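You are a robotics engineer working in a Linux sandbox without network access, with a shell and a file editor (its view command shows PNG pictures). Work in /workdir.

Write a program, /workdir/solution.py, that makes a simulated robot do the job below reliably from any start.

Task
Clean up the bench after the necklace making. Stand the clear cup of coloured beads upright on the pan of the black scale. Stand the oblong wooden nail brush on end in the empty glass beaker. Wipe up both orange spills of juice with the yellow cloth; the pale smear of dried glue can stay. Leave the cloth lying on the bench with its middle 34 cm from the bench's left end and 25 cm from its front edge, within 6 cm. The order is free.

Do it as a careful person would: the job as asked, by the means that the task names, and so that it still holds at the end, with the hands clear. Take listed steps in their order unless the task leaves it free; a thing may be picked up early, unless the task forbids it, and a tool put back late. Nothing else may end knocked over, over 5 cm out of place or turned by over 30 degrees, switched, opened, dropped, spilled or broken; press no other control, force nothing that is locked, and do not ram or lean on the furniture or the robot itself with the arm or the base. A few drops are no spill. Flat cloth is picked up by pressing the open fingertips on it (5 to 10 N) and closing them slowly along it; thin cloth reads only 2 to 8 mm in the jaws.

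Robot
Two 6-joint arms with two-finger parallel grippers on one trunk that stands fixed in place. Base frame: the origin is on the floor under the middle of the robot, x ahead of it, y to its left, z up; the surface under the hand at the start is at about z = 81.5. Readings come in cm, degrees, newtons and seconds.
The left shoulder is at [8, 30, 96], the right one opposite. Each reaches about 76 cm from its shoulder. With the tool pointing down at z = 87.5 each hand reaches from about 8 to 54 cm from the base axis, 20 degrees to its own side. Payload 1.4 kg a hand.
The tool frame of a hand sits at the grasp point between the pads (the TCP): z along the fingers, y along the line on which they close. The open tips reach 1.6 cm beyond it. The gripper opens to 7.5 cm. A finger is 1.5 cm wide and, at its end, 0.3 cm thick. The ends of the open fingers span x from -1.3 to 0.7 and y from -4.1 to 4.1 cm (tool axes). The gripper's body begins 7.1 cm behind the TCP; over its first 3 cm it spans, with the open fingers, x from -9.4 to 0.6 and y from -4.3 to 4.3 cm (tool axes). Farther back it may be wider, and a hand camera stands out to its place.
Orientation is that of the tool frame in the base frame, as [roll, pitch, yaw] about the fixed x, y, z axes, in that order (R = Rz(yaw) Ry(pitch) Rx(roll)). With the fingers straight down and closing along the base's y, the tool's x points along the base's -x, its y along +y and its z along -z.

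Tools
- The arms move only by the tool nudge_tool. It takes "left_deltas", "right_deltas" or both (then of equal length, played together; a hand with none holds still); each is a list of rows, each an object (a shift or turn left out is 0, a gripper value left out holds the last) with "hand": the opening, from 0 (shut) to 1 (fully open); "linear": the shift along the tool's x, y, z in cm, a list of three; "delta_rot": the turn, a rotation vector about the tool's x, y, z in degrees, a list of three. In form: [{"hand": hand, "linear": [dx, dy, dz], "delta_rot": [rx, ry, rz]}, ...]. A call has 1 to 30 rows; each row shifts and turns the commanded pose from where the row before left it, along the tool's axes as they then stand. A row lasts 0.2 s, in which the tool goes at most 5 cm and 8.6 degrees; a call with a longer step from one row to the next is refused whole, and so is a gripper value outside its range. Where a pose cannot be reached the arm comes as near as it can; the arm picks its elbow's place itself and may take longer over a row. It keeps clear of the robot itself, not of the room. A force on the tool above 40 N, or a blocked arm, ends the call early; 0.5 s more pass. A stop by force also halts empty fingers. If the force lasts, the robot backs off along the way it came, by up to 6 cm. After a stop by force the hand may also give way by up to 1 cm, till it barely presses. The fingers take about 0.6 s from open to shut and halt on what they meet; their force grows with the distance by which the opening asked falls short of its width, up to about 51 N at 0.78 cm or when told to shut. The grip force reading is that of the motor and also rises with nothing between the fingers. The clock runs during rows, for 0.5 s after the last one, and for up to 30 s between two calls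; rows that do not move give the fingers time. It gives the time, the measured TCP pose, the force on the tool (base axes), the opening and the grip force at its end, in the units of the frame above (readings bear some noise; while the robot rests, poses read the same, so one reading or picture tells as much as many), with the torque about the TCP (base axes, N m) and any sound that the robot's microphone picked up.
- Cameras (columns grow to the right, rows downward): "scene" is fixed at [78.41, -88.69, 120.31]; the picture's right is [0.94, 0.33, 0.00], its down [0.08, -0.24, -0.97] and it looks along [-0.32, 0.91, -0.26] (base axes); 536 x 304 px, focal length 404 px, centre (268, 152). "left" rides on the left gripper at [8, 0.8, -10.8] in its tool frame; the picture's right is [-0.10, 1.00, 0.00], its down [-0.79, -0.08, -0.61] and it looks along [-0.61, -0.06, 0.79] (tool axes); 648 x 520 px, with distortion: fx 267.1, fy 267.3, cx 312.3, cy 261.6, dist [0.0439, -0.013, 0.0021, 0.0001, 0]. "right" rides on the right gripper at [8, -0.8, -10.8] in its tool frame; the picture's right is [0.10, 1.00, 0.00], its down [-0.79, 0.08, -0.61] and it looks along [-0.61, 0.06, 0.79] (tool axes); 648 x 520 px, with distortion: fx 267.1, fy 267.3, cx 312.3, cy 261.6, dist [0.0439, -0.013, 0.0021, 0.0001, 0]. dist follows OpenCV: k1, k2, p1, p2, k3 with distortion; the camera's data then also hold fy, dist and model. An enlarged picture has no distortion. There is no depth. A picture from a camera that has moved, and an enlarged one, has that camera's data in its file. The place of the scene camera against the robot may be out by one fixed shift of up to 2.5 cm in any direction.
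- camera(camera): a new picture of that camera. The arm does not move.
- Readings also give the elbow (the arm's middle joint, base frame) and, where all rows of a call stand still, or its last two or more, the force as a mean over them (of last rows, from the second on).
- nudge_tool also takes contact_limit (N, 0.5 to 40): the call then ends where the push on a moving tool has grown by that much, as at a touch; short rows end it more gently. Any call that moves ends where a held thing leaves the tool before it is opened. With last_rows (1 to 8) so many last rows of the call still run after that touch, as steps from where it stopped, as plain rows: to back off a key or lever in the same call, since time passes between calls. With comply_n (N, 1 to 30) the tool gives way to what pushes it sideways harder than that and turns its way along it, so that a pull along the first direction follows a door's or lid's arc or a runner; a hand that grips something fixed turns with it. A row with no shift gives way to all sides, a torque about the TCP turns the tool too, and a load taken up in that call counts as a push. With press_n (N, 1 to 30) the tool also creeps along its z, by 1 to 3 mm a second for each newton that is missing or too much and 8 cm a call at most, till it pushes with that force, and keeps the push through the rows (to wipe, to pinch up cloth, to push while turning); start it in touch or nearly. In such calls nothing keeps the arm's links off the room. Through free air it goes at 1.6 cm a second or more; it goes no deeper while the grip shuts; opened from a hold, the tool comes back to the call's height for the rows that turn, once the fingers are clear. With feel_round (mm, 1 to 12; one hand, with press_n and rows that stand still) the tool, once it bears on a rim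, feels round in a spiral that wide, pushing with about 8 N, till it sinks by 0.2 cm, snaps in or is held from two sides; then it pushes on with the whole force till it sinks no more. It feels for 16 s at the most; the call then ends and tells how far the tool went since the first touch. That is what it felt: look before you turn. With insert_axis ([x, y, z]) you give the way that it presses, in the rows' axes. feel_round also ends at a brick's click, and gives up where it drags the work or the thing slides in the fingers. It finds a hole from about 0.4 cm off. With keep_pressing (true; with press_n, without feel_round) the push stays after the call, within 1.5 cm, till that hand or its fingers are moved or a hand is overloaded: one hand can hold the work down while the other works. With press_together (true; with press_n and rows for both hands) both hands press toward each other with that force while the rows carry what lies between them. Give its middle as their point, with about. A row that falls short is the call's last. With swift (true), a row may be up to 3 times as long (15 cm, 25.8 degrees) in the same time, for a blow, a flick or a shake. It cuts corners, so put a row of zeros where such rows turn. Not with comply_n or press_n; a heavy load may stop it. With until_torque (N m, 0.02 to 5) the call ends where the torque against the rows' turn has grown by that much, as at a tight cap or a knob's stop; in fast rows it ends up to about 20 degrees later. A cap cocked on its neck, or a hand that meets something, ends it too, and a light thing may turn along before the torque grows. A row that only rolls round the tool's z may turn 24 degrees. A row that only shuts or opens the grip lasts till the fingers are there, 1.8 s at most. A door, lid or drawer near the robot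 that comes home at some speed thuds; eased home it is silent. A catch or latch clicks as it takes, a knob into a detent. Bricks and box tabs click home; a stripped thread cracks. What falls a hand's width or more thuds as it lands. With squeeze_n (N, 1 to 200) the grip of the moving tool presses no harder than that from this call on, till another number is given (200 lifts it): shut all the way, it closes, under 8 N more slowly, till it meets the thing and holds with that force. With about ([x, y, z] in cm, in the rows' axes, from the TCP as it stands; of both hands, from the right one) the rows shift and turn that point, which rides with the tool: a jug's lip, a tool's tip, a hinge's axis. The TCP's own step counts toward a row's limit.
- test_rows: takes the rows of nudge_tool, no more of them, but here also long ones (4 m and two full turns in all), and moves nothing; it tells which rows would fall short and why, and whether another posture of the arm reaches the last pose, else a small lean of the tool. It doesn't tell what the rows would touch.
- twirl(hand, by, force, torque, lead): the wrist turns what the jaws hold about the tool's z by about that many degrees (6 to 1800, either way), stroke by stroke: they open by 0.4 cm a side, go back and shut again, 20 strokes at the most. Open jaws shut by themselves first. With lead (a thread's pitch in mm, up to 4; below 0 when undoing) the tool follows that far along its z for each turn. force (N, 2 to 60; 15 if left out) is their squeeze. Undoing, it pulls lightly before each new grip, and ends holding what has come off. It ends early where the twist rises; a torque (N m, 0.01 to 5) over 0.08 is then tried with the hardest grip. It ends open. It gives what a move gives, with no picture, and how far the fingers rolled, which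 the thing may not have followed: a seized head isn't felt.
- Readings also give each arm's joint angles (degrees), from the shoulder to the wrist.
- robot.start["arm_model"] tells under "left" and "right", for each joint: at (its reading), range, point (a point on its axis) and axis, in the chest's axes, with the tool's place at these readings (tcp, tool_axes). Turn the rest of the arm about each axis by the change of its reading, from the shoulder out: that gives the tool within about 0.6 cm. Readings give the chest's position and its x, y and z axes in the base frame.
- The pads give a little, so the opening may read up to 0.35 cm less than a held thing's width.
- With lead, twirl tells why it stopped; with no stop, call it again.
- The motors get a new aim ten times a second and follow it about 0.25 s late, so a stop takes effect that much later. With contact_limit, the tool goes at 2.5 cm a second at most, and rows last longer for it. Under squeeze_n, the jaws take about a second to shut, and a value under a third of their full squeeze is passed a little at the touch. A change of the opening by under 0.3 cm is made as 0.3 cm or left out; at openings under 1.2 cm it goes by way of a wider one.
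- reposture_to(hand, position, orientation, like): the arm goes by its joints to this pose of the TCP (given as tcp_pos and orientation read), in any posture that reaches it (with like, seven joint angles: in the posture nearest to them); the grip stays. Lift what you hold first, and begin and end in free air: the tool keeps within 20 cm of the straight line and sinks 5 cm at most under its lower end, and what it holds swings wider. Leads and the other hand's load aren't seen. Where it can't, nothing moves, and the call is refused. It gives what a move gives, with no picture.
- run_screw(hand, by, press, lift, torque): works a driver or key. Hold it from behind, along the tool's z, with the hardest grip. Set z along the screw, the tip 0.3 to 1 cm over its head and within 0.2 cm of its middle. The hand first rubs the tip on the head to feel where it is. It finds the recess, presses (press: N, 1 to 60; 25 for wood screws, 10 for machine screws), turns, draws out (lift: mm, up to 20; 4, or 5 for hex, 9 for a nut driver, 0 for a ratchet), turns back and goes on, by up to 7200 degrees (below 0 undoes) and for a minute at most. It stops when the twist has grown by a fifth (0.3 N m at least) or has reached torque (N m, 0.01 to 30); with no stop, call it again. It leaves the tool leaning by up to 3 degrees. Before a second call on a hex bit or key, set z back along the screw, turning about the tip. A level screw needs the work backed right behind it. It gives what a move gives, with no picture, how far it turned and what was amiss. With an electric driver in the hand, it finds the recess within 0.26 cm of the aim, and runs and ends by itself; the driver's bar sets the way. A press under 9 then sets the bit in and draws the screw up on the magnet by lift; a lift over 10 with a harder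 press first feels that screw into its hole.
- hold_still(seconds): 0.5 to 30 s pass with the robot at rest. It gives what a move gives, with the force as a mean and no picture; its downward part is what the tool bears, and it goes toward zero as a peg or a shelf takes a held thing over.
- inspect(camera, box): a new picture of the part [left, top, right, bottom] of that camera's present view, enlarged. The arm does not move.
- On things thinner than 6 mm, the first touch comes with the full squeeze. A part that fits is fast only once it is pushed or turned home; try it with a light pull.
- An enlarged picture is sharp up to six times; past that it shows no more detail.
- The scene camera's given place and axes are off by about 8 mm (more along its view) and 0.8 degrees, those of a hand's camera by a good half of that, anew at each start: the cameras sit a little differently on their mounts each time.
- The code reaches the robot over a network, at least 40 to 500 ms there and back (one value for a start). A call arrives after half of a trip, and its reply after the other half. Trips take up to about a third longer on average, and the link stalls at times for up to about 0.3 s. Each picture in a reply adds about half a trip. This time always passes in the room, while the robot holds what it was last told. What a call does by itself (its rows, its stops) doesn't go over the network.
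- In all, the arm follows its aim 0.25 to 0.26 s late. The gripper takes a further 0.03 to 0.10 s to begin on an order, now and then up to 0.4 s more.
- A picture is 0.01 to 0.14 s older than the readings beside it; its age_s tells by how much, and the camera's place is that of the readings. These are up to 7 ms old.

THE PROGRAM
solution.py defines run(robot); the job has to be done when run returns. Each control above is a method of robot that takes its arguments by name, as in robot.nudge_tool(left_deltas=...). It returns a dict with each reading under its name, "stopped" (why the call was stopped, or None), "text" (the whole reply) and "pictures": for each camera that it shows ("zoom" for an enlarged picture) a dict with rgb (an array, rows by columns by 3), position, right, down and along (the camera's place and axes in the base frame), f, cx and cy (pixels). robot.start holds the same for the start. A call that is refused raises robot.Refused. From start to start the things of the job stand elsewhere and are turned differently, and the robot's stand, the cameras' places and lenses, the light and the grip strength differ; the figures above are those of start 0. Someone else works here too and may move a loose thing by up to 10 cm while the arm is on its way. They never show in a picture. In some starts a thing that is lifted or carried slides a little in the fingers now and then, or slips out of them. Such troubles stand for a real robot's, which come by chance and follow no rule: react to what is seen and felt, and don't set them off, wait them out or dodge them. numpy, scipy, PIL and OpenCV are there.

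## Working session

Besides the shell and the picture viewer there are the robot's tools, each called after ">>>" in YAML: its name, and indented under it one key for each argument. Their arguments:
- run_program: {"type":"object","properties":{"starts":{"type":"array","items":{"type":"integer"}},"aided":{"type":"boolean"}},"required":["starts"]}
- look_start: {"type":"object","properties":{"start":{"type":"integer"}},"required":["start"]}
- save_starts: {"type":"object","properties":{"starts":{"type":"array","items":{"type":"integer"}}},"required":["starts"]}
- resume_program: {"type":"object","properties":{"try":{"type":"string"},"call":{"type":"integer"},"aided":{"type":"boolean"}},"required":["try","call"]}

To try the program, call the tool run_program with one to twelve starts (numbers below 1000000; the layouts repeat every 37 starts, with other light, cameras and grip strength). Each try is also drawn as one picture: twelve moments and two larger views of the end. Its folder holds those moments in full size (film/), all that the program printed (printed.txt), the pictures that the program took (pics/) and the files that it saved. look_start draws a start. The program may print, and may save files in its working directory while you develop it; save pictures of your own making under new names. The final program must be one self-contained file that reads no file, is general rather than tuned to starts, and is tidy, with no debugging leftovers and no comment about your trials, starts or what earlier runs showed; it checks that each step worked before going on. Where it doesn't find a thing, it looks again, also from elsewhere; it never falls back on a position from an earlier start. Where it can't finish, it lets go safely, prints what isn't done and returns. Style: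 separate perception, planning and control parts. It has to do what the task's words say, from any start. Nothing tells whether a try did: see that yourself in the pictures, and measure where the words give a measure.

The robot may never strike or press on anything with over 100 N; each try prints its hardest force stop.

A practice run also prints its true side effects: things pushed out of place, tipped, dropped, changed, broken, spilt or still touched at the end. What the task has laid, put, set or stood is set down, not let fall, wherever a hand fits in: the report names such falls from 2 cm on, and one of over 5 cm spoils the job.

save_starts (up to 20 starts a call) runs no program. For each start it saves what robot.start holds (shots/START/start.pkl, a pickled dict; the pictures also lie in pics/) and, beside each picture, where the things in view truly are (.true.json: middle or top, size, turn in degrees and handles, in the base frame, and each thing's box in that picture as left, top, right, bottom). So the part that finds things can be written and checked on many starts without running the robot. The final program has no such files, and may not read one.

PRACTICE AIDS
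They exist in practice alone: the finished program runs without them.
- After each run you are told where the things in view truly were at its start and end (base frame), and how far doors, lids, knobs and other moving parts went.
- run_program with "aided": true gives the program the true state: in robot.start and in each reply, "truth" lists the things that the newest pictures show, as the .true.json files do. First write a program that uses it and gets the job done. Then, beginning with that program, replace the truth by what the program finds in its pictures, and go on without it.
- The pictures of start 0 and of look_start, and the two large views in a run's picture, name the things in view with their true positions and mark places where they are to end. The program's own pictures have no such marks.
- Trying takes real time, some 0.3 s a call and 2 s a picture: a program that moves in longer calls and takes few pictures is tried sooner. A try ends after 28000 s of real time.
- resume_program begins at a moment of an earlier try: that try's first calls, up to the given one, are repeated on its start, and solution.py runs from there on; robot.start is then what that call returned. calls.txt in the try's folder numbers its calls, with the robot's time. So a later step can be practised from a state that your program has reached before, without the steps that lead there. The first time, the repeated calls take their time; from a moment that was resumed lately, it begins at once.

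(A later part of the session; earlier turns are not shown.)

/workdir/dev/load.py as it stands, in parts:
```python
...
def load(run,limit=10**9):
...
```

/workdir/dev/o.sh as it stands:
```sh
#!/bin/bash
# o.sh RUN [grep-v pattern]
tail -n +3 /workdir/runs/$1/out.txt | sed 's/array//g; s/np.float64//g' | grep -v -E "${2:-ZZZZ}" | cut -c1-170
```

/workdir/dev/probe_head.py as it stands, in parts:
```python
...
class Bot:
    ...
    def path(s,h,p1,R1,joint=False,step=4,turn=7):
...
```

>>> run_program:
  starts: [69,47,15,35,36,60]

```text
start 69: the program ran to its end; ended at 758 s after 465 calls; force stops 0; side effects: none; picture: runs/018_start69/film.png
truly, at the start (base frame, cm): bead cup middle [39.1, -23.3, 85.8], turned 86.0 degrees; kitchen scale pan top [61.8, -38.0, 83.3], turned -90.0 degrees; nail brush middle [42.4, 11.8, 83.2], turned -37.0 degrees; lab beaker middle [31.6, -21.2, 86.2], turned -48.0 degrees; cleaning cloth middle [56.2, -9.2, 81.6], its own corners [[43.9, 3.4, 81.6], [43.5, -20.5, 81.7], [67.7, -21.2, 81.6], [68.1, 2.7, 81.6]], 100% lying open; kitchen scale middle [60.0, -38.0, 82.4], turned -90.0 degrees; kitchen scale tare button middle [51.4, -43.5, 83.4], slid to -0.0 (shut 0.0, open 0.2); plywood offcut middle [52.0, -49.0, 81.8], turned -40.0 degrees; rubber stamp middle [53.0, 15.0, 85.4], turned -90.0 degrees; index card middle [32.0, 12.0, 81.6], turned -90.0 degrees; plywood offcut middle [73.0, -27.0, 81.8], turned -110.0 degrees; battery charger middle [66.0, -60.0, 82.9], turned -90.0 degrees; ink pad middle [70.0, 11.0, 82.3], turned -90.0 degrees; tools drawer middle [36.2, -7.0, 55.4], slid to 0.0 (shut 0.0, open 35.0)
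truly, at the end (base frame, cm): bead cup middle [60.8, -38.2, 87.6], turned 52.0 degrees; kitchen scale pan top [61.8, -38.0, 83.3], turned -90.0 degrees; lab beaker middle [31.6, -14.6, 86.2], turned -46.0 degrees; cleaning cloth middle [44.3, -6.5, 82.5], its own corners [[38.3, -4.4, 81.6], [40.1, -11.8, 81.7], [49.9, -11.9, 81.6], [44.5, 4.8, 81.7]], 29% lying open; long workbench top [56.0, -60.0, 81.5], turned -90.0 degrees; kitchen scale tare button middle [51.4, -43.5, 83.4], slid to -0.0 (shut 0.0, open 0.2); plywood offcut middle [52.0, -49.0, 81.8], turned -40.0 degrees
truly, parts that move: kitchen scale tare button slides from 0 (shut) to 2 (open) mm: -0 at the start, -0 to -0 on the way, -0 at the end; tools drawer slides from 0 (shut) to 350 (open) mm: 0 at the start, 0 to 0 on the way, 0 at the end; left spring contact slides from 0 (shut) to 4 (open) mm: -0 at the start, -0 to -0 on the way, -0 at the end; charger switch turns from -12 (shut) to 12 (open) degrees: -12 at the start, -12 to -12 on the way, -12 at the end; right spring contact slides from 0 (shut) to 4 (open) mm: -0 at the start, -0 to -0 on the way, -0 at the end; tester spring contact slides from 0 (shut) to 4 (open) mm: -0 at the start, -0 to -0 on the way, -0 at the end; test key slides from 0 (shut) to 2 (open) mm: -0 at the start, -0 to -0 on the way, -0 at the end

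start 47: the program ran to its end; ended at 318 s after 165 calls; force stops 0; side effects: none; picture: runs/018_start47/film.png
truly, at the start (base frame, cm): bead cup middle [36.0, -39.2, 85.8], turned -159.0 degrees; kitchen scale pan top [61.8, -38.0, 83.3], turned -90.0 degrees; nail brush middle [43.7, 8.1, 83.2], turned -40.0 degrees; lab beaker middle [23.6, -21.3, 86.2], turned -75.0 degrees; cleaning cloth middle [56.2, -9.2, 81.6], its own corners [[43.9, 3.4, 81.6], [43.5, -20.5, 81.7], [67.7, -21.2, 81.6], [68.1, 2.7, 81.6]], 100% lying open; long workbench top [56.0, -60.0, 81.5], turned -90.0 degrees; kitchen scale tare button middle [51.4, -43.5, 83.4], slid to -0.0 (shut 0.0, open 0.2); rubber stamp middle [53.0, 15.0, 85.4], turned -90.0 degrees; index card middle [32.0, 12.0, 81.6], turned -90.0 degrees; kitchen scale middle [60.0, -38.0, 82.4], turned -90.0 degrees; plywood offcut middle [52.0, -49.0, 81.8], turned -40.0 degrees; plywood offcut middle [73.0, -27.0, 81.8], turned -110.0 degrees; ink pad middle [70.0, 11.0, 82.3], turned -90.0 degrees; left spring contact middle [61.1, -58.2, 84.1], slid to -0.0 (shut 0.0, open 0.4); right spring contact middle [61.1, -61.8, 84.1], slid to -0.0 (shut 0.0, open 0.4); battery charger middle [66.0, -60.0, 82.9], turned -90.0 degrees
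truly, at the end (base frame, cm): bead cup middle [60.8, -37.9, 87.6], turned 179.0 degrees; kitchen scale pan top [61.8, -38.0, 83.3], turned -90.0 degrees; nail brush middle [23.4, -21.2, 86.6], turned 98.0 degrees; lab beaker middle [23.3, -21.2, 86.2], turned -78.0 degrees; cleaning cloth middle [45.9, -7.7, 82.4], its own corners [[40.3, -5.0, 81.8], [38.7, -8.7, 83.0], [45.5, -20.0, 81.6], [52.2, 1.2, 81.6]], 39% lying open; long workbench top [56.0, -60.0, 81.5], turned -90.0 degrees; kitchen scale tare button middle [51.4, -43.5, 83.4], slid to -0.0 (shut 0.0, open 0.2); plywood offcut middle [52.0, -49.0, 81.8], turned -40.0 degrees; index card middle [32.0, 12.0, 81.6], turned -90.0 degrees
truly, parts that move: kitchen scale tare button slides from 0 (shut) to 2 (open) mm: -0 at the start, -0 to -0 on the way, -0 at the end; left spring contact slides from 0 (shut) to 4 (open) mm: -0 at the start, -0 to -0 on the way, -0 at the end; right spring contact slides from 0 (shut) to 4 (open) mm: -0 at the start, -0 to -0 on the way, -0 at the end; charger switch turns from -12 (shut) to 12 (open) degrees: -12 at the start, -12 to -12 on the way, -12 at the end; tester spring contact slides from 0 (shut) to 4 (open) mm: -0 at the start, -0 to -0 on the way, -0 at the end; test key slides from 0 (shut) to 2 (open) mm: -0 at the start, -0 to -0 on the way, -0 at the end

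start 15: the program ran to its end; ended at 384 s after 215 calls; force stops 0; side effects: none; picture: runs/018_start15/film.png
truly, at the start (base frame, cm): bead cup middle [42.8, -35.1, 85.8], turned -179.0 degrees; kitchen scale pan top [61.8, -33.0, 83.3], turned -90.0 degrees; nail brush middle [43.1, 23.2, 83.2], turned 144.0 degrees; lab beaker middle [23.6, -18.3, 86.2], turned 64.0 degrees; cleaning cloth middle [56.2, -4.2, 81.6], its own corners [[43.9, 8.4, 81.6], [43.5, -15.5, 81.7], [67.7, -16.2, 81.6], [68.1, 7.7, 81.6]], 100% lying open; long workbench top [56.0, -55.0, 81.5], turned -90.0 degrees; index card middle [32.0, 17.0, 81.6], turned -90.0 degrees; rubber stamp middle [53.0, 20.0, 85.4], turned -90.0 degrees; plywood offcut middle [52.0, -44.0, 81.8], turned -40.0 degrees; kitchen scale tare button middle [51.4, -38.5, 83.4], slid to -0.0 (shut 0.0, open 0.2); ink pad middle [70.0, 16.0, 82.3], turned -90.0 degrees; left spring contact middle [61.1, -53.2, 84.1], slid to -0.0 (shut 0.0, open 0.4); battery tray middle [56.0, -84.0, 82.4], turned -90.0 degrees; rechargeable battery middle [56.0, -84.2, 82.6], turned 0.0 degrees; battery charger middle [66.0, -55.0, 82.9], turned -90.0 degrees; kitchen scale middle [60.0, -33.0, 82.4], turned -90.0 degrees
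truly, at the end (base frame, cm): bead cup middle [60.6, -32.6, 87.6], turned 166.0 degrees; kitchen scale pan top [61.8, -33.0, 83.3], turned -90.0 degrees; nail brush middle [23.5, -18.9, 86.6], turned -86.0 degrees; lab beaker middle [23.7, -18.3, 86.2], turned 64.0 degrees; cleaning cloth middle [47.0, -3.2, 82.5], its own corners [[42.4, -5.0, 81.9], [41.1, -4.5, 81.6], [48.6, -13.1, 81.6], [47.5, 8.7, 81.6]], 31% lying open; long workbench top [56.0, -55.0, 81.5], turned -90.0 degrees; plywood offcut middle [52.0, -44.0, 81.8], turned -40.0 degrees; kitchen scale tare button middle [51.4, -38.5, 83.4], slid to -0.0 (shut 0.0, open 0.2); index card middle [32.0, 17.0, 81.6], turned -90.0 degrees; left spring contact middle [61.1, -53.2, 84.1], slid to -0.0 (shut 0.0, open 0.4)
truly, parts that move: kitchen scale tare button slides from 0 (shut) to 2 (open) mm: -0 at the start, -0 to -0 on the way, -0 at the end; left spring contact slides from 0 (shut) to 4 (open) mm: -0 at the start, -0 to -0 on the way, -0 at the end; right spring contact slides from 0 (shut) to 4 (open) mm: -0 at the start, -0 to -0 on the way, -0 at the end; charger switch turns from -12 (shut) to 12 (open) degrees: -12 at the start, -12 to -12 on the way, -12 at the end; tester spring contact slides from 0 (shut) to 4 (open) mm: -0 at the start, -0 to -0 on the way, -0 at the end; test key slides from 0 (shut) to 2 (open) mm: -0 at the start, -0 to -0 on the way, -0 at the end

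start 35: the program ran to its end; ended at 459 s after 241 calls; force stops 0; side effects: none; picture: runs/018_start35/film.png
truly, at the start (base frame, cm): bead cup middle [40.6, -32.6, 85.8], turned -73.0 degrees; kitchen scale pan top [61.8, -33.0, 83.3], turned -90.0 degrees; nail brush middle [42.9, 20.8, 83.2], turned -16.0 degrees; lab beaker middle [35.7, -18.9, 86.2], turned -15.0 degrees; cleaning cloth middle [56.2, -4.2, 81.6], its own corners [[43.9, 8.4, 81.6], [43.5, -15.5, 81.7], [67.7, -16.2, 81.6], [68.1, 7.7, 81.6]], 100% lying open; long workbench top [56.0, -55.0, 81.5], turned -90.0 degrees; index card middle [32.0, 17.0, 81.6], turned -90.0 degrees; rubber stamp middle [53.0, 20.0, 85.4], turned -90.0 degrees; plywood offcut middle [52.0, -44.0, 81.8], turned -40.0 degrees; kitchen scale tare button middle [51.4, -38.5, 83.4], slid to -0.0 (shut 0.0, open 0.2); ink pad middle [70.0, 16.0, 82.3], turned -90.0 degrees; rechargeable battery middle [56.0, -80.2, 82.6], turned 0.0 degrees; battery tray middle [56.0, -84.0, 82.4], turned -90.0 degrees; rechargeable battery middle [56.0, -84.2, 82.6], turned 0.0 degrees; kitchen scale middle [60.0, -33.0, 82.4], turned -90.0 degrees; rechargeable battery middle [56.0, -88.2, 82.6], turned 0.0 degrees
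truly, at the end (base frame, cm): bead cup middle [59.9, -32.9, 87.6], turned -100.0 degrees; kitchen scale pan top [61.8, -33.0, 83.3], turned -90.0 degrees; nail brush middle [36.8, -18.5, 86.6], turned 130.0 degrees; lab beaker middle [35.9, -18.5, 86.2], turned -14.0 degrees; cleaning cloth middle [46.9, -4.9, 82.6], its own corners [[41.5, -6.4, 83.1], [42.2, -5.8, 82.9], [39.2, -13.8, 81.6], [54.2, -3.4, 81.6]], 21% lying open; long workbench top [56.0, -55.0, 81.5], turned -90.0 degrees; plywood offcut middle [52.0, -44.0, 81.8], turned -40.0 degrees; kitchen scale tare button middle [51.4, -38.5, 83.4], slid to -0.0 (shut 0.0, open 0.2); tester spring contact middle [52.1, -69.3, 84.1], slid to -0.0 (shut 0.0, open 0.4); index card middle [32.0, 17.0, 81.6], turned -90.0 degrees; battery tester middle [57.0, -70.0, 82.9], turned -98.0 degrees
truly, parts that move: kitchen scale tare button slides from 0 (shut) to 2 (open) mm: -0 at the start, -0 to -0 on the way, -0 at the end; left spring contact slides from 0 (shut) to 4 (open) mm: -0 at the start, -0 to -0 on the way, -0 at the end; right spring contact slides from 0 (shut) to 4 (open) mm: -0 at the start, -0 to -0 on the way, -0 at the end; charger switch turns from -12 (shut) to 12 (open) degrees: -12 at the start, -12 to -12 on the way, -12 at the end; tester spring contact slides from 0 (shut) to 4 (open) mm: -0 at the start, -0 to -0 on the way, -0 at the end; test key slides from 0 (shut) to 2 (open) mm: -0 at the start, -0 to -0 on the way, -0 at the end

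start 36: the program ran to its end; ended at 320 s after 177 calls; force stops 0; side effects: none; picture: runs/018_start36/film.png
truly, at the start (base frame, cm): bead cup middle [40.5, -41.3, 85.8], turned -88.0 degrees; kitchen scale pan top [61.8, -38.0, 83.3], turned -90.0 degrees; nail brush middle [44.6, 19.9, 83.2], turned 94.0 degrees; lab beaker middle [33.0, -24.6, 86.2], turned 29.0 degrees; cleaning cloth middle [56.2, -9.2, 81.6], its own corners [[43.9, 3.4, 81.6], [43.5, -20.5, 81.7], [67.7, -21.2, 81.6], [68.1, 2.7, 81.6]], 100% lying open; long workbench top [56.0, -60.0, 81.5], turned -90.0 degrees; kitchen scale tare button middle [51.4, -43.5, 83.4], slid to -0.0 (shut 0.0, open 0.2); rubber stamp middle [53.0, 15.0, 85.4], turned -90.0 degrees; index card middle [32.0, 12.0, 81.6], turned -90.0 degrees; kitchen scale middle [60.0, -38.0, 82.4], turned -90.0 degrees; plywood offcut middle [52.0, -49.0, 81.8], turned -40.0 degrees; plywood offcut middle [73.0, -27.0, 81.8], turned -110.0 degrees; ink pad middle [70.0, 11.0, 82.3], turned -90.0 degrees; left spring contact middle [61.1, -58.2, 84.1], slid to -0.0 (shut 0.0, open 0.4); tools drawer middle [36.2, -7.0, 55.4], slid to 0.0 (shut 0.0, open 35.0); battery charger middle [66.0, -60.0, 82.9], turned -90.0 degrees
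truly, at the end (base frame, cm): bead cup middle [60.5, -37.9, 87.6], turned -101.0 degrees; kitchen scale pan top [61.8, -38.0, 83.3], turned -90.0 degrees; nail brush middle [33.9, -24.4, 86.6], turned -62.0 degrees; lab beaker middle [33.1, -24.5, 86.2], turned 30.0 degrees; cleaning cloth middle [46.6, -7.8, 82.6], its own corners [[43.0, -7.5, 83.5], [42.6, -12.2, 83.0], [50.6, -17.0, 81.6], [43.6, 3.3, 81.6]], 31% lying open; long workbench top [56.0, -60.0, 81.5], turned -90.0 degrees; kitchen scale tare button middle [51.4, -43.5, 83.4], slid to -0.0 (shut 0.0, open 0.2); plywood offcut middle [52.0, -49.0, 81.8], turned -40.0 degrees
truly, parts that move: kitchen scale tare button slides from 0 (shut) to 2 (open) mm: -0 at the start, -0 to -0 on the way, -0 at the end; left spring contact slides from 0 (shut) to 4 (open) mm: -0 at the start, -0 to -0 on the way, -0 at the end; tools drawer slides from 0 (shut) to 350 (open) mm: 0 at the start, 0 to 0 on the way, 0 at the end; charger switch turns from -12 (shut) to 12 (open) degrees: -12 at the start, -12 to -12 on the way, -12 at the end; right spring contact slides from 0 (shut) to 4 (open) mm: -0 at the start, -0 to -0 on the way, -0 at the end; tester spring contact slides from 0 (shut) to 4 (open) mm: -0 at the start, -0 to -0 on the way, -0 at the end; test key slides from 0 (shut) to 2 (open) mm: -0 at the start, -0 to -0 on the way, -0 at the end

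start 60: the program ran to its end; ended at 885 s after 526 calls; force stops 0; side effects: none; picture: runs/018_start60/film.png
truly, at the start (base frame, cm): bead cup middle [41.1, 1.8, 85.8], turned -106.0 degrees; kitchen scale pan top [66.8, 2.0, 83.3], turned -90.0 degrees; nail brush middle [45.2, 51.7, 83.2], turned 53.0 degrees; lab beaker middle [30.7, 15.0, 86.2], turned 98.0 degrees; cleaning cloth middle [61.2, 30.8, 81.6], its own corners [[48.9, 43.4, 81.6], [48.5, 19.5, 81.7], [72.7, 18.8, 81.6], [73.1, 42.7, 81.6]], 100% lying open; index card middle [37.0, 52.0, 81.6], turned -90.0 degrees; battery tester middle [62.0, -35.0, 82.9], turned -98.0 degrees; plywood offcut middle [57.0, -9.0, 81.8], turned -40.0 degrees; battery tray middle [61.0, -49.0, 82.4], turned -90.0 degrees; rubber stamp middle [58.0, 55.0, 85.4], turned -90.0 degrees; kitchen scale tare button middle [56.4, -3.5, 83.4], slid to -0.0 (shut 0.0, open 0.2); rechargeable battery middle [61.0, -53.2, 82.6], turned 0.0 degrees; battery charger middle [71.0, -20.0, 82.9], turned -90.0 degrees; charger switch middle [74.5, -22.7, 84.6], turned to -12.0 degrees (shut -12.0, open 12.0); kitchen scale middle [65.0, 2.0, 82.4], turned -90.0 degrees; failed print middle [66.0, -58.0, 82.3], turned -90.0 degrees
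truly, at the end (base frame, cm): bead cup middle [64.3, 0.3, 87.6], turned -155.0 degrees; kitchen scale pan top [66.8, 2.0, 83.3], turned -90.0 degrees; nail brush middle [40.0, 40.7, 83.3], turned -18.0 degrees; lab beaker middle [30.7, 15.0, 86.2], turned 98.0 degrees; cleaning cloth middle [48.1, 31.4, 82.6], its own corners [[45.9, 36.1, 81.7], [45.8, 27.8, 83.1], [49.7, 25.9, 81.6], [52.8, 35.2, 81.6]], 23% lying open; long workbench top [61.0, -20.0, 81.5], turned -90.0 degrees; index card middle [37.0, 52.0, 81.6], turned -90.0 degrees; rubber stamp middle [58.0, 55.0, 85.4], turned -90.0 degrees; cross screwdriver middle [55.0, -68.0, 83.0], turned -84.0 degrees; rechargeable battery middle [61.0, -49.2, 82.6], turned 0.0 degrees; rechargeable battery middle [61.0, -53.2, 82.6], turned 0.0 degrees; battery tray middle [61.0, -49.0, 82.4], turned -90.0 degrees
truly, parts that move: kitchen scale tare button slides from 0 (shut) to 2 (open) mm: -0 at the start, -0 to -0 on the way, -0 at the end; charger switch turns from -12 (shut) to 12 (open) degrees: -12 at the start, -12 to -12 on the way, -12 at the end; tester spring contact slides from 0 (shut) to 4 (open) mm: -0 at the start, -0 to -0 on the way, -0 at the end; right spring contact slides from 0 (shut) to 4 (open) mm: -0 at the start, -0 to -0 on the way, -0 at the end; test key slides from 0 (shut) to 2 (open) mm: -0 at the start, -0 to -0 on the way, -0 at the end; left spring contact slides from 0 (shut) to 4 (open) mm: -0 at the start, -0 to -0 on the way, -0 at the end
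```

```bash
cd /workdir; python dev/sum.py 018
```

```text
018_start47 wood 0.01; cg 0.48 19.0; dn F3.8; dn F3.0; rim 0.54; bz 88.86; wood 0.99; J 43.18 A538; pinch 0.2; drag 0.2; J 0.0 A203; wood 0.99; END 318s real 717 cpu 23
018_start15 wood 0.01; cg 0.46 18.0; dn F1.0; dn F4.5; rim 0.74; bz 88.48; wood 0.99; J 42.16 A563; pinch 0.23; 
   !114 Looking again: something holds the right hand back.
     dn F1.7; wood 0.99; pinch 0.29; drag 0.27; J 0.0 A196; wood 0.99; END 384s real 877 cpu 30
018_start36 wood 0.01; cg 0.48 17.5; dn F2.0; rim 0.69; rim 0.78; bz 88.91; wood 0.99; J 42.52 A559; pinch 0.25; drag 0.25; J 1.24 A220; pinch 0.5; drag 0.5; J 0.07 A165; wood 0.99; END 320s real 915 cpu 23
018_start35 wood 0.00; cg 0.47 18.5; dn F2.6; dn F5.0; rim 0.85; bz 88.56; wood 0.99; J 44.17 A570; pinch 0.23; 
   !116 Looking again: something holds the right hand back.
     dn F1.3; wood 0.99; pinch 0.32; drag 0.27; J 21.08 A151; pinch 0.36; drag 0.34; J 0.34 A123; wood 0.99; END 459s real 1321 cpu 33
018_start69 wood 0.39; cg 0.45 17.0; dn F3.8; dn F1.9; 
   !82 beaker not seen 1
   !82 Looking again: the beaker is out of sight.
     dn F1.9; wood 0.43; rim 0.98; bz 89.2; wood 0.99; J 47.74 A565; pinch 0.2; 
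   !172 Looking again: something holds the left hand back.
     dn F1.2; wood 0.99; pinch 0.24; 
   !227 Looking again: something holds the left hand back.
     dn F1.7; wood 0.99; pinch 0.29; drag 0.29; J 5.62 A166; 
   !295 Looking again: no arm can pull the cloth that way.
     wood 0.04; 
   !331 Looking again: no way to take the brush.
     wood 0.99; 
   !365 Looking again: no arm can pull the cloth that way.
     wood 0.99; 
   !397 Looking again: no arm can pull the cloth that way.
     wood 0.14; 
   !431 Looking again: no way to take the brush.
     wood 0.99; 
   !465 Not done: the juice is not wiped up.
     END 758s real 1586 cpu 69
018_start60 wood 0.10; cg 0.69 36.8; dn F2.8; dn F0.8; 
   !85 Looking again: the left arm stopped: stopped in row 7 left hand: the held thing left the tool; the commanded p
     wood 0.01; 
   !136 Looking again: the left arm stopped: stopped in row 7 left hand: the held thing left the tool; the commanded p
     wood 0.18; 
   !178 brush not seen 1
   !178 Looking again: the brush is out of sight.
     wood 0.13; 
   !217 brush not seen 1
   !217 Looking again: the brush is out of sight.
     wood 0.0; 
   !258 brush not seen 1
   !258 Looking again: the brush is out of sight.
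     wood 0.16; 
   !300 Planning anew: the brush has moved.
     J 42.52 A537; 
   !312 Looking again: the left arm stopped: stopped in row 11 left hand: the held thing left the tool; the commanded 
     wood 0.11; pinch 0.27; drag 0.27; J 34.74 A135; pinch 0.9; 
   !384 Looking again: something holds the left hand back.
     dn F2.1; wood 0.0; 
   !426 Looking again: no arm can pull the cloth that way.
     wood 0.0; 
   !460 Looking again: no arm can pull the cloth that way.
     wood 0.0; 
   !492 Looking again: no arm can pull the cloth that way.
     wood 0.0; 
   !526 Not done: the brush is not in the beaker.
   !526 Not done: the juice is not wiped up.
     END 885s real 1871 cpu 111
```

```bash
cd /workdir && dev/o.sh 018_start69 | grep -v "^\[[0-9]* [0-9]*s\] \(scale\|cup\|cloth\|left\|right\|puddles\) " | cut -c1-220 | head -60
```

```text
[36 48s] beaker [ 31.67 -21.12  90.81] 16
[36 48s] wood in beaker 0.39839324
[36 48s] survey: in beaker False brush (([42.42, 12.25, 83.2 ]), 143, ([0., 0., 1.])) stamp [53.1 15.1 81.5]
[49 78s] held cup [ 60.93 -38.32  84.72] [ 61.61 -38.07  84.72] 0.46
[50 81s] down [ 60.97 -38.33  82.94] [6.2, -0.9, 3.8]
[58 98s] brush [42.37 11.94 83.2 ] 1
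[60 101s] brush [42.37 11.93 83.2 ] 1
[63 106s] brush grip 3.53 51.6
[66 116s] down [41.86 13.8  82.97] [-0.2, -1.6, 1.9]
[69 120s] brush [41.81 13.6  83.2 ] 1
[72 129s] brush [41.85 13.54 83.2 ] 1
[75 132s] brush [41.93 13.68 83.2 ] 1
[77 136s] brush grip 3.51 51.8
[80 138s] held brush 3.51 (([ 2.79, -0.01,  2.24]), ([ 0.03, -2.2 ,  0.74]))
[80 138s] insertion -63 0.0 1.5
[82 146s] held brush 3.51 (([ 2.84, -0.05,  2.37]), ([-0.21,  0.92, -0.  ]))
[82 146s] beaker not seen 1
[82 146s] Looking again: the beaker is out of sight.
[85 156s] down [42.15 13.59 83.4 ] [-0.5, -0.4, 1.9]
[126 213s] beaker [ 31.8  -14.46  90.69] 16
[126 213s] wood in beaker 0.43974265
[126 213s] survey: in beaker False brush (([42.04, 14.08, 83.2 ]), 48, ([0., 0., 1.])) stamp [53.1 15.1 81.5]
[130 224s] brush [42.03 13.48 83.2 ] 1
[135 230s] brush [42.07 13.52 83.2 ] 1
[138 235s] brush grip 3.5 51.5
[141 237s] held brush 3.5 (([ 2.9 , -0.09,  2.23]), ([-0.02, -1.89,  1.36]))
[141 237s] insertion -60 0.0 1.5
[143 245s] held brush 3.51 (([ 2.89, -0.01,  2.31]), ([-0.07, -3.45, -0.62]))
[143 245s] beaker [ 31.9  -14.06  92.32] 1
[146 249s] held brush 3.51 (([ 2.86, -0.06,  2.42]), ([-0.16,  0.94, -0.28]))
[146 249s] rim share 0.9889166 30
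[152 256s] brush down [ 0.08 -0.17  0.17] [ 31.99 -14.25  89.2 ]
[155 261s] wood in beaker 0.99958926
[160 273s] juice 47.74 [34.46 -4.99 81.5 ] cloth area 565
[160 273s] drag left [(([47., -7., 83.]), -75, 25), (([27., -3., 84.]), -90, 45), (([48., -8., 84.]), -90, 35)]
[168 299s] pinched 0.2 [ 2.15 -3.69  0.5 ]
[172 306s] Looking again: something holds the left hand back.
[177 315s] down [47.21 -7.25 84.64] [1.3, -1.9, 1.2]
[216 369s] beaker [ 31.96 -14.39  91.57] 16
[216 369s] wood in beaker 0.999715
[216 369s] survey: in beaker True brush None stamp [53.1 15.1 81.5]
[216 369s] drag left [(([47., -7., 83.]), -75, 25), (([27., -3., 84.]), -90, 40), (([48., -8., 84.]), -90, 35)]
[223 390s] pinched 0.24 [ 2.24 -3.89  0.58]
[227 396s] Looking again: something holds the left hand back.
[233 407s] down [47.01 -7.06 84.14] [1.6, -1.5, 1.7]
[270 456s] beaker [ 31.7  -14.83  90.99] 16
[270 456s] wood in beaker 0.99973476
[270 456s] survey: in beaker True brush None stamp [53.1 15.1 81.5]
[270 456s] drag right [(([46., -7., 83.]), 0, 5), (([27., -4., 84.]), 75, 0), (([48., -9., 84.]), 75, 10)]
[277 478s] pinched 0.29 [0.25 0.56 0.05]
[286 514s] dragged 0.29 [-0.27 -0.02  0.9 ]
[295 538s] juice 5.62 [ 35.75 -12.09  81.5 ] cloth area 166
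[295 538s] Looking again: no arm can pull the cloth that way.
[331 586s] beaker [ 70.61 -55.21  91.02] 16
[331 586s] wood in beaker 0.048775878
[331 586s] survey: in beaker False brush (([54.12, 15.08, 83.2 ]), 133, ([0., 0., 1.])) stamp [ 31.5 -14.   81.5]
[331 586s] Looking again: no way to take the brush.
[365 631s] beaker [ 31.99 -14.29  91.61] 16
[365 631s] wood in beaker 0.9997123
[365 631s] survey: in beaker True brush None stamp [53.1 15.1 81.5]
```

View /workdir/runs/018_start69/film.png

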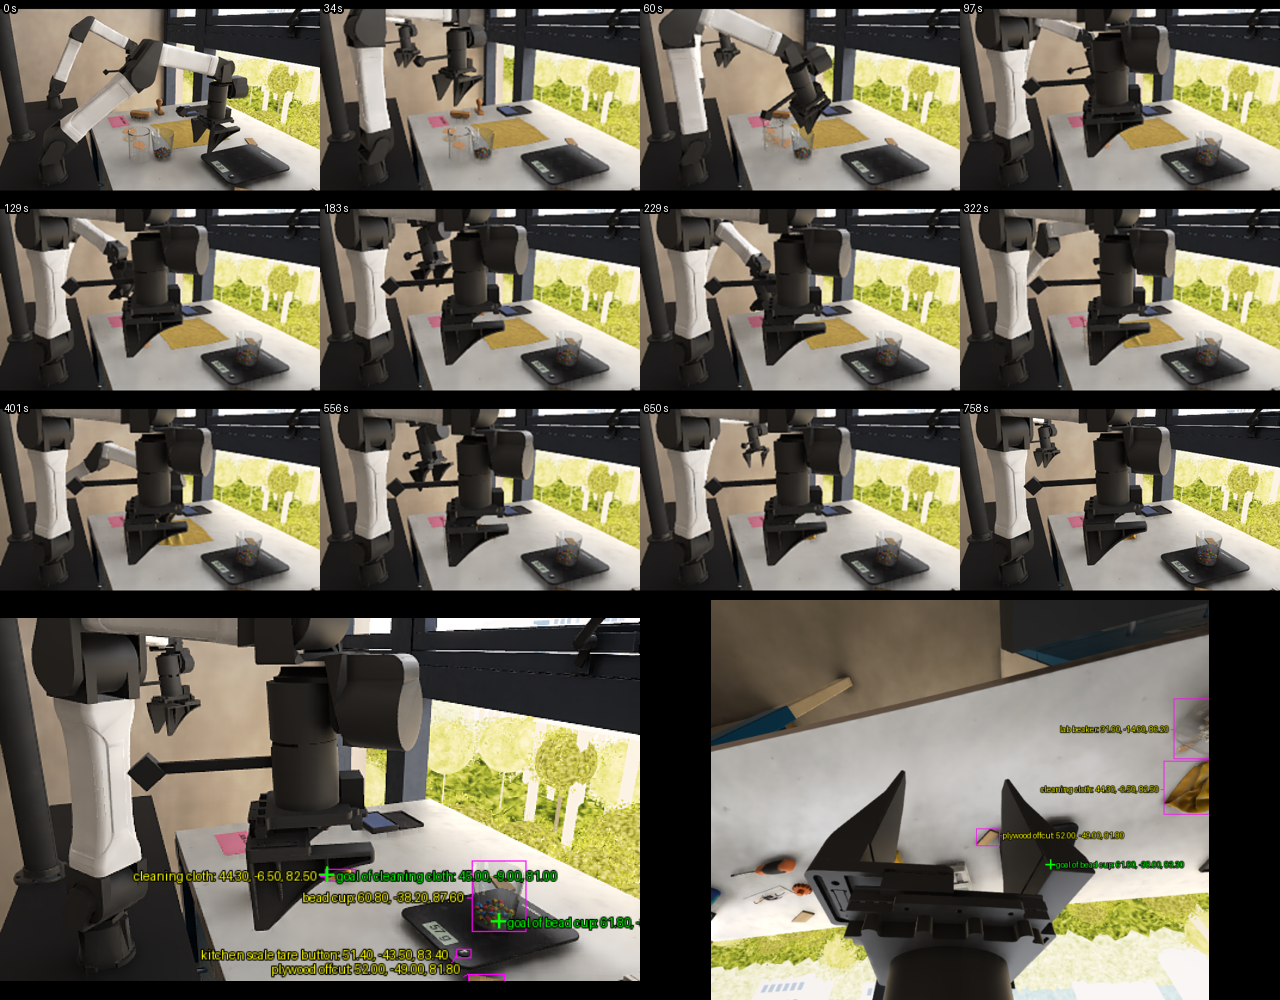

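```bash
cd /workdir && cat > dev/tr.py <<'E'
"""tr.py RUN a b : readings of the moving arm for calls a..b"""
import sys; sys.path.insert(0,'/workdir/dev')
from load import *
L=load(sys.argv[1],int(sys.argv[3])+1)
for i in range(int(sys.argv[2]),len(L)):
    n,k,r=L[i]
    if n!='nudge_tool': print(i,n); continue
    s='left' if 'left_deltas' in k else 'right'; rows=k[s+'_deltas']
    from scipy.spatial.transform import Rotation as R
    A=R.from_euler('xyz',r[s+'_orientation'],degrees=True).as_matrix()
    d=A@np.sum([x.get('linear',[0,0,0]) for x in rows],axis=0)
    print(i,s[0],'%.0fs'%r['time'],len(rows),'cmd',d.round(1),'tcp',np.round(r[s+'_tcp_pos'],1),'tilt %.0f'%np.degrees(np.arccos(-A[2,2])),'F',r[s+'_wrist_force'],'w',r[s+'_gripper_width'],r[s+'_grasp_force'],{a:b for a,b in k.items() if 'deltas' not in a} or '',(r['stopped'] or '')[:60])
E
python dev/tr.py 018_start69 164 174; python dev/tr.py 018_start15 106 115; python dev/tr.py 018_start35 108 117; grep -h "drag\|pinch" runs/018_start{15,35,36,47,60}/out.txt | cut -c1-150
```

```text
164 l 287s 8 cmd [ 0.6 -2.4 -4.8] tcp [46.9 -5.8 87.4] tilt 24 F [-4.0, 3.8, -0.5] w 5.01 0.0  
165 camera
166 l 289s 6 cmd [ 0.1 -1.8 -3.4] tcp [46.8 -7.7 84.3] tilt 25 F [-2.4, 2.6, 1.3] w 5.01 0.0  
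167 l 291s 8 cmd [0. 0. 0.] tcp [47.5 -8.9 83.8] tilt 26 F [-9.2, 10.9, 5.1] w 5.01 0.4 {'press_n': 7} 
168 l 299s 14 cmd [0. 0. 0.] tcp [ 49.1 -11.4  83.7] tilt 31 F [-5.1, 5.2, 9.3] w 0.2 23.6 {'press_n': 7, 'squeeze_n': 50} 
169 l 301s 7 cmd [-2.1  3.8  0.7] tcp [47.9 -9.6 83.8] tilt 28 F [5.8, -6.3, 8.1] w 0.2 23.7  
170 l 303s 5 cmd [-0.9  1.9  0.9] tcp [46.4 -7.2 83.7] tilt 22 F [-3.7, 1.5, 4.8] w 0.2 23.5  
171 l 304s 4 cmd [ 0.6 -0.4  0.7] tcp [46.3 -6.9 83.7] tilt 22 F [-0.8, -0.6, 4.9] w 0.2 23.4  
172 l 306s 4 cmd [ 0.8 -0.7  0.6] tcp [46.3 -6.9 83.8] tilt 22 F [-4.1, 2.4, 3.2] w 0.2 23.9  
173 l 309s 14 cmd [ 0.6 -0.7  1.9] tcp [46.9 -6.8 83.9] tilt 22 F [6.9, -4.7, 1.6] w 0.2 23.6  
174 l 310s 4 cmd [ 0.1 -0.8  1.8] tcp [46.7 -7.  84.3] tilt 22 F [-1.1, 1.3, -1.7] w 0.2 23.7  
106 r 186s 3 cmd [-0.1 -0.5 -0.4] tcp [45.5 -3.5 87.4] tilt 12 F [-5.3, -3.5, -1.5] w 5.04 0.1  
107 camera
108 r 188s 6 cmd [ 1.3  0.1 -3.3] tcp [46.7 -3.5 84.1] tilt 13 F [-5.4, -2.3, 0.4] w 5.04 0.0  
109 r 191s 8 cmd [0. 0. 0.] tcp [47.4 -3.2 83.2] tilt 14 F [-4.0, -2.0, 5.4] w 5.04 0.0 {'press_n': 7} 
110 r 199s 14 cmd [0. 0. 0.] tcp [48.4 -3.  83.1] tilt 15 F [-3.3, -1.6, 9.6] w 0.23 18.8 {'press_n': 7, 'squeeze_n': 50} 
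111 r 201s 5 cmd [-1.7 -0.4  1.3] tcp [48.  -2.9 83.2] tilt 15 F [4.9, 2.1, 5.1] w 0.23 19.2  
112 r 202s 4 cmd [-1.2 -0.5  1.3] tcp [46.2 -4.  83.3] tilt 11 F [-0.8, -1.0, 3.0] w 0.23 19.1  
113 r 204s 4 cmd [0.6 0.6 1.1] tcp [45.7 -4.  83.4] tilt 10 F [2.6, 1.2, 0.6] w 0.23 18.9  
114 r 205s 4 cmd [1.  0.6 1.1] tcp [46.2 -3.6 83.6] tilt 11 F [-0.2, -0.7, -2.9] w 0.23 19.4  
115 r 208s 13 cmd [0.4 0.2 2.2] tcp [47.  -3.1 86.7] tilt 14 F [4.3, 1.8, 0.9] w 0.23 19.3  
108 r 192s 7 cmd [ 1.2 -0.  -4.3] tcp [46.4 -4.1 88.2] tilt 13 F [4.9, 2.3, 1.3] w 5.09 0.1  
109 camera
110 r 194s 7 cmd [ 0.6  0.2 -4.1] tcp [47.  -4.  83.9] tilt 12 F [-8.8, -4.2, -0.6] w 5.09 0.1  
111 r 197s 8 cmd [0. 0. 0.] tcp [47.5 -3.8 83.4] tilt 13 F [-8.7, -4.1, 5.3] w 5.09 0.1 {'press_n': 7} 
112 r 205s 14 cmd [0. 0. 0.] tcp [48.1 -3.4 83.3] tilt 14 F [-8.2, -3.2, 10.4] w 0.23 20.0 {'press_n': 7, 'squeeze_n': 50} 
113 r 207s 4 cmd [-1.1 -0.6  1.1] tcp [48.1 -3.4 83.4] tilt 15 F [2.6, 2.6, 8.4] w 0.23 20.2  
114 r 208s 4 cmd [-0.9 -0.5  1.1] tcp [46.9 -4.2 83.4] tilt 12 F [-7.0, -5.2, 2.4] w 0.23 20.3  
115 r 210s 4 cmd [0.2 0.3 1.1] tcp [46.4 -4.5 83.5] tilt 11 F [-3.8, -2.3, 1.4] w 0.23 20.5  
116 r 211s 4 cmd [0.7 0.6 1. ] tcp [46.6 -4.4 83.7] tilt 11 F [-1.6, -0.8, -0.5] w 0.23 19.4  
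117 l 212s 3 cmd [0. 0. 0.] tcp [ 21.   51.7 102.3] tilt 2 F [0.2, -0.8, -2.6] w 7.5 0.1  
[101 172s] drag right [(array([48., -3., 83.]), 0, 15), (array([27.,  1., 84.]), 0, 0), (array([49., -4., 84.]), 0, 15)]
[110 199s] pinched 0.23 [ 1.66  0.43 -0.1 ]
[156 265s] drag right [(array([47., -3., 83.]), 0, 10), (array([27.,  1., 84.]), 0, 0), (array([49., -4., 84.]), 0, 15)]
[163 286s] pinched 0.29 [ 1.2   0.88 -0.02]
[171 317s] dragged 0.27 [-0.09  0.36  1.26]
[105 186s] drag right [(array([47., -5., 83.]), 15, 10), (array([25., -9., 84.]), 15, 0), (array([47., -4., 84.]), 15, 15)]
[112 205s] pinched 0.23 [1.04 0.57 0.03]
[158 272s] drag right [(array([46., -5., 83.]), 0, 10), (array([25., -9., 84.]), 0, 0), (array([47., -4., 84.]), 0, 15)]
[165 296s] pinched 0.32 [0.69 0.26 0.04]
[174 331s] dragged 0.27 [-0.11  0.35  0.39]
[183 355s] drag right [(array([44., -2., 83.]), 0, 10), (array([26.,  7., 84.]), 0, 0), (array([45., -4., 84.]), 0, 10)]
[190 371s] pinched 0.36 [1.02 0.75 0.17]
[198 400s] dragged 0.34 [-0.5   0.16  0.26]
[94 152s] drag right [(array([47., -8., 83.]), 0, 10), (array([27., -4., 84.]), 0, 0), (array([48., -9., 84.]), 0, 10)]
[101 169s] pinched 0.25 [1.17 0.22 0.09]
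[109 200s] dragged 0.25 [-0.59  0.37  0.88]
[119 225s] drag right [(array([42., -9., 83.]), 0, 5), (array([ 35., -10.,  86.]), 0, 5), (array([46., -9., 84.]), 0, 10)]
[127 246s] pinched 0.5 [ 0.24 -0.24  0.16]
[134 265s] dragged 0.5 [-0.18  0.71  1.08]
[103 190s] drag right [(array([47., -8., 83.]), 0, 10), (array([26., -8., 84.]), 0, 0), (array([48., -8., 84.]), 0, 10)]
[110 207s] pinched 0.2 [0.8  0.19 0.12]
[119 241s] dragged 0.2 [-0.23  0.33  0.97]
[305 507s] drag left [(array([53., 30., 83.]), -15, 5), (array([30., 32., 84.]), 0, 0), (array([53., 31., 84.]), 0, 10)]
[349 574s] drag left [(array([53., 29., 83.]), -90, 0), (array([30., 32., 84.]), -90, 0), (array([54., 31., 84.]), -90, 0)]
[356 599s] pinched 0.27 [ 1.1   0.33 -0.07]
[365 634s] dragged 0.27 [ 0.22 -0.4   0.87]
[372 648s] drag left [(array([47., 32., 83.]), 60, 35), (array([33., 44., 84.]), 60, 25), (array([50., 30., 84.]), 60, 45)]
[380 675s] pinched 0.9 [3.97 2.38 0.06]
```

```bash
cd /workdir && dev/o.sh 018_start60 | grep -v "^\[[0-9]* [0-9]*s\] \(scale\|cup\|beaker\|left\|right\|puddles\|wood\) " | sed 's/array//g' | cut -c1-190 | head -64; python - <<'E'
import sys; sys.path.insert(0,'/workdir/dev')
from load import *
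L=load('018_start69',169); print(L[168][2]['text'][:1500]); print(L[168][2].keys())
E
```

```text
[36 51s] cloth [60.96 30.9  81.5 ] 16
[36 51s] survey: in beaker False brush (([45.01, 51.91, 83.2 ]), 52, ([0., 0., 1.])) stamp [58.  55.  81.5]
[49 86s] held cup [65.35  1.34 84.53] [65.54  1.39 84.53] 0.69
[50 88s] down [65.88  1.02 83.66] [3.3, -0.7, 2.8]
[57 106s] brush [44.92 52.06 83.2 ] 1
[60 110s] brush [44.93 52.02 83.2 ] 1
[65 118s] brush grip 3.53 50.5
[69 128s] down [46.27 50.07 83.09] [-0.2, 0.1, 0.8]
[72 133s] brush [46.36 49.97 83.2 ] 1
[75 142s] brush [46.35 50.05 83.2 ] 1
[78 146s] brush [46.29 50.08 83.2 ] 1
[81 152s] brush grip 3.5 51.0
[84 154s] held brush 3.5 (([ 3.03, -0.07,  2.32]), ([ 0.46, -2.25,  0.24]))
[84 154s] insertion -61 0.0 1.5
[85 158s] Looking again: the left arm stopped: stopped in row 7 (left hand): the held thing left the tool; the commanded pose is now the measured one.
[123 211s] cloth [61.25 30.44 81.5 ] 16
[123 211s] survey: in beaker False brush (([47.9 , 40.77, 83.2 ]), 93, ([0., 0., 1.])) stamp [58.6 55.6 81.5]
[127 222s] brush [47.76 40.61 83.2 ] 1
[129 225s] brush [47.75 40.61 83.2 ] 1
[132 230s] brush grip 3.51 50.5
[135 233s] held brush 3.51 (([ 2.9 , -0.12,  2.37]), ([ 0.89, -1.97,  0.09]))
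[135 233s] insertion -61 0.0 1.5
[136 236s] Looking again: the left arm stopped: stopped in row 7 (left hand): the held thing left the tool; the commanded pose is now the measured one.
[174 288s] cloth [61.24 30.87 81.5 ] 16
[174 288s] survey: in beaker False brush (([49.92, 34.63, 83.2 ]), 142, ([0., 0., 1.])) stamp [58.6 55.6 81.5]
[178 300s] brush not seen 1
[178 300s] Looking again: the brush is out of sight.
[213 348s] cloth [61.26 30.75 81.5 ] 16
[213 348s] survey: in beaker False brush (([50.97, 34.98, 83.2 ]), 153, ([ 0.,  0., -1.])) stamp [57.7 54.7 81.5]
[217 364s] brush not seen 1
[217 364s] Looking again: the brush is out of sight.
[254 415s] cloth [61.3  30.61 81.5 ] 16
[254 415s] survey: in beaker False brush (([59.91, 57.25, 83.2 ]), 42, ([0., 0., 1.])) stamp [47.5 35.2 81.5]
[258 431s] brush not seen 1
[258 431s] Looking again: the brush is out of sight.
[295 483s] cloth [61.26 30.89 81.5 ] 16
[295 483s] survey: in beaker False brush (([49.91, 34.67, 83.2 ]), 142, ([0., 0., 1.])) stamp [58.6 55.6 81.5]
[299 498s] brush [49.09 33.6  83.2 ] 1
[300 500s] Planning anew: the brush has moved.
[305 507s] cloth [61.37 30.69 81.5 ] 2
[305 507s] juice 42.52 [39.07 33.9  81.5 ] cloth area 537
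[305 507s] drag left [(([53., 30., 83.]), -15, 5), (([30., 32., 84.]), 0, 0), (([53., 31., 84.]), 0, 10)]
[312 524s] Looking again: the left arm stopped: stopped in row 11 (left hand): the held thing left the tool; the commanded pose is now the measured one.
[349 574s] cloth [61.31 30.05 81.5 ] 16
[349 574s] survey: in beaker False brush (([50.82, 35.  , 83.2 ]), 154, ([ 0.,  0., -1.])) stamp [58.  55.  81.5]
[349 574s] drag left [(([53., 29., 83.]), -90, 0), (([30., 32., 84.]), -90, 0), (([54., 31., 84.]), -90, 0)]
[356 599s] pinched 0.27 [ 1.1   0.33 -0.07]
[365 634s] dragged 0.27 [ 0.22 -0.4   0.87]
[372 648s] cloth [49.64 31.04 81.5 ] 2
[372 648s] juice 34.74 [40.23 42.28 81.5 ] cloth area 135
[372 648s] drag left [(([47., 32., 83.]), 60, 35), (([33., 44., 84.]), 60, 25), (([50., 30., 84.]), 60, 45)]
[380 675s] pinched 0.9 [3.97 2.38 0.06]
[384 682s] Looking again: something holds the left hand back.
[387 689s] down [47.78 31.73 83.97] [-1.9, 0.8, 2.1]
[426 744s] cloth [48.74 30.98 81.5 ] 16
[426 744s] survey: in beaker False brush (([59.94, 57.27, 83.2 ]), 42, ([0., 0., 1.])) stamp [37.3 41.8 81.5]
[426 744s] Looking again: no arm can pull the cloth that way.
[460 792s] cloth [48.66 30.99 81.5 ] 16
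[460 792s] survey: in beaker False brush (([39.99, 41.08, 83.2 ]), 162, ([0.3 , 0.95, 0.  ])) stamp [58.6 55.6 81.5]
[460 792s] Looking again: no arm can pull the cloth that way.
[492 837s] cloth [48.68 30.99 81.5 ] 16
[492 837s] survey: in beaker False brush (([40.12, 41.24, 83.2 ]), 162, ([0.31, 0.95, 0.  ])) stamp [57.7 54.7 81.5]
[492 837s] Looking again: no arm can pull the cloth that way.
[526 885s] cloth [48.74 30.96 81.5 ] 16
time: 299.3
left_tcp_pos: [49.09, -11.36, 83.73]
left_orientation: [174.5, 30.2, 101.7]
left_wrist_force: [-5.1, 5.2, 9.3]
left_mean force: [-6.24, 6.23, 8.31]
left_torque: [0.01, 0.12, -0.02]
left_gripper_width: 0.2
left_grasp_force: 23.6
left_joint angles: [42.5, 67.6, 0.0, 34.6, 49.6, 77.6, -31.1]
left_elbow: [25.51, 12.11, 106.09]
right_tcp_pos: [21.54, -51.51, 102.39]
right_orientation: [-178.2, 0.8, 160.0]
right_wrist_force: [2.3, -1.5, 1.6]
right_mean force: [2.27, -1.77, 1.07]
right_torque: [-0.05, -0.01, -0.02]
right_gripper_width: 7.48
right_grasp_force: 0.0
right_joint angles: [-48.9, 5.9, 0.0, 88.2, 84.3, 91.1, -28.9]
right_elbow: [9.1, -33.6, 122.3]
left joints allow a turn about the tool's z of: [80.0, -150.0]
chest position: [-0.02, 0.01, 96.01]
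chest axes: [[1.0, 0.0, 0.0002], [0.0, 1.0, -0.0001], [-0.0002, 0.0001, 1.0]]
dict_keys(['stopped', 'text', 'time', 'left_tcp_pos', 'left_orientation', 'left_wrist_force', 'left_mean force', 'left_torque', 'left_gripper_width', 'left_grasp_force', 'left_joint angles', 'left_elbow', 'right_tcp_pos', 'right_orientation', 'right_wrist_force', 'right_mean force', 'right_torque', 'right_gripper_width', 'right_grasp_force', 'right_joint angles', 'right_elbow', "left joints allow a turn about the tool's z of", 'chest position', 'chest axes', 'pictures'])
```

```bash
cd /workdir && python dev/tr.py 018_start60 81 87;  python dev/tr.py 018_start60 132 137; cat dev/pm.py | head -20; python dev/pm.py 3 0.62 018_start60:84,135,178,217,299,309; ls runs/018_start60/film
```

```text
81 l 152s 3 cmd [0. 0. 0.] tcp [46.3 46.4 84.1] tilt 25 F [-2.8, -0.2, 2.0] w 3.5 51.0 {'squeeze_n': 50} 
82 camera
83 l 154s 7 cmd [0.1 0.  4. ] tcp [45.8 46.4 86.6] tilt 25 F [0.4, 0.6, -2.7] w 3.5 51.3  
84 camera
85 l 158s 27 cmd [-10.8 -25.2  11.6] tcp [46.  38.2 92.9] tilt 15 F [-0.7, 0.7, -0.6] w 0.0 36.6  stopped in row 7 (left hand): the held thing left the tool; 
86 l 159s 3 cmd [0. 0. 0.] tcp [46.  38.1 92.9] tilt 15 F [-0.5, 0.9, 0.6] w 3.0 0.0  
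87 l 161s 8 cmd [0. 0. 9.] tcp [ 46.   38.1 101.8] tilt 15 F [-2.0, -0.4, -2.3] w 3.0 0.1  
132 l 230s 3 cmd [0. 0. 0.] tcp [48.  36.9 83.9] tilt 24 F [-2.0, 0.6, 1.2] w 3.51 50.5 {'squeeze_n': 50} 
133 camera
134 l 233s 7 cmd [ 0.1 -0.   4. ] tcp [47.6 36.9 86.8] tilt 25 F [0.3, 0.7, -2.0] w 3.51 50.6  
135 camera
136 l 236s 27 cmd [-12.6 -13.7  15. ] tcp [45.7 30.5 95.1] tilt 11 F [-0.4, -0.1, -1.7] w 0.0 39.0  stopped in row 7 (left hand): the held thing left the tool; 
137 l 237s 3 cmd [0. 0. 0.] tcp [45.7 30.5 95. ] tilt 11 F [-0.7, -0.6, -0.6] w 3.0 0.0  
"""pm.py cols scale RUN:call ... -> view/a.png"""
import sys; sys.path.insert(0,'/workdir/dev')
from load import *
cols,sc=int(sys.argv[1]),float(sys.argv[2]); ims=[]; C={}
for a in sys.argv[3:]:
    run,cs=a.split(':')
    if run not in C: C[run]=load(run)
    for c in cs.split(','):
        for p in C[run][int(c)][2]['pictures'].values():
            im=cv2.resize(np.ascontiguousarray(p['rgb'][::-1,::-1,::-1]),None,fx=sc,fy=sc,interpolation=cv2.INTER_AREA)
            cv2.putText(im,f'{run[4:]}:{c}',(4,14),0,.5,(0,0,255),1); ims.append(im)
while len(ims)%cols: ims.append(np.zeros_like(ims[0]))
cv2.imwrite('/workdir/view/a.png',np.vstack([np.hstack(ims[i:i+cols]) for i in range(0,len(ims),cols)]))
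00_0s.png
01_34s.png
02_73s.png
03_101s.png
04_150s.png
05_211s.png
06_296s.png
07_409s.png
08_567s.png
09_675s.png
10_792s.png
11_885s.png
```

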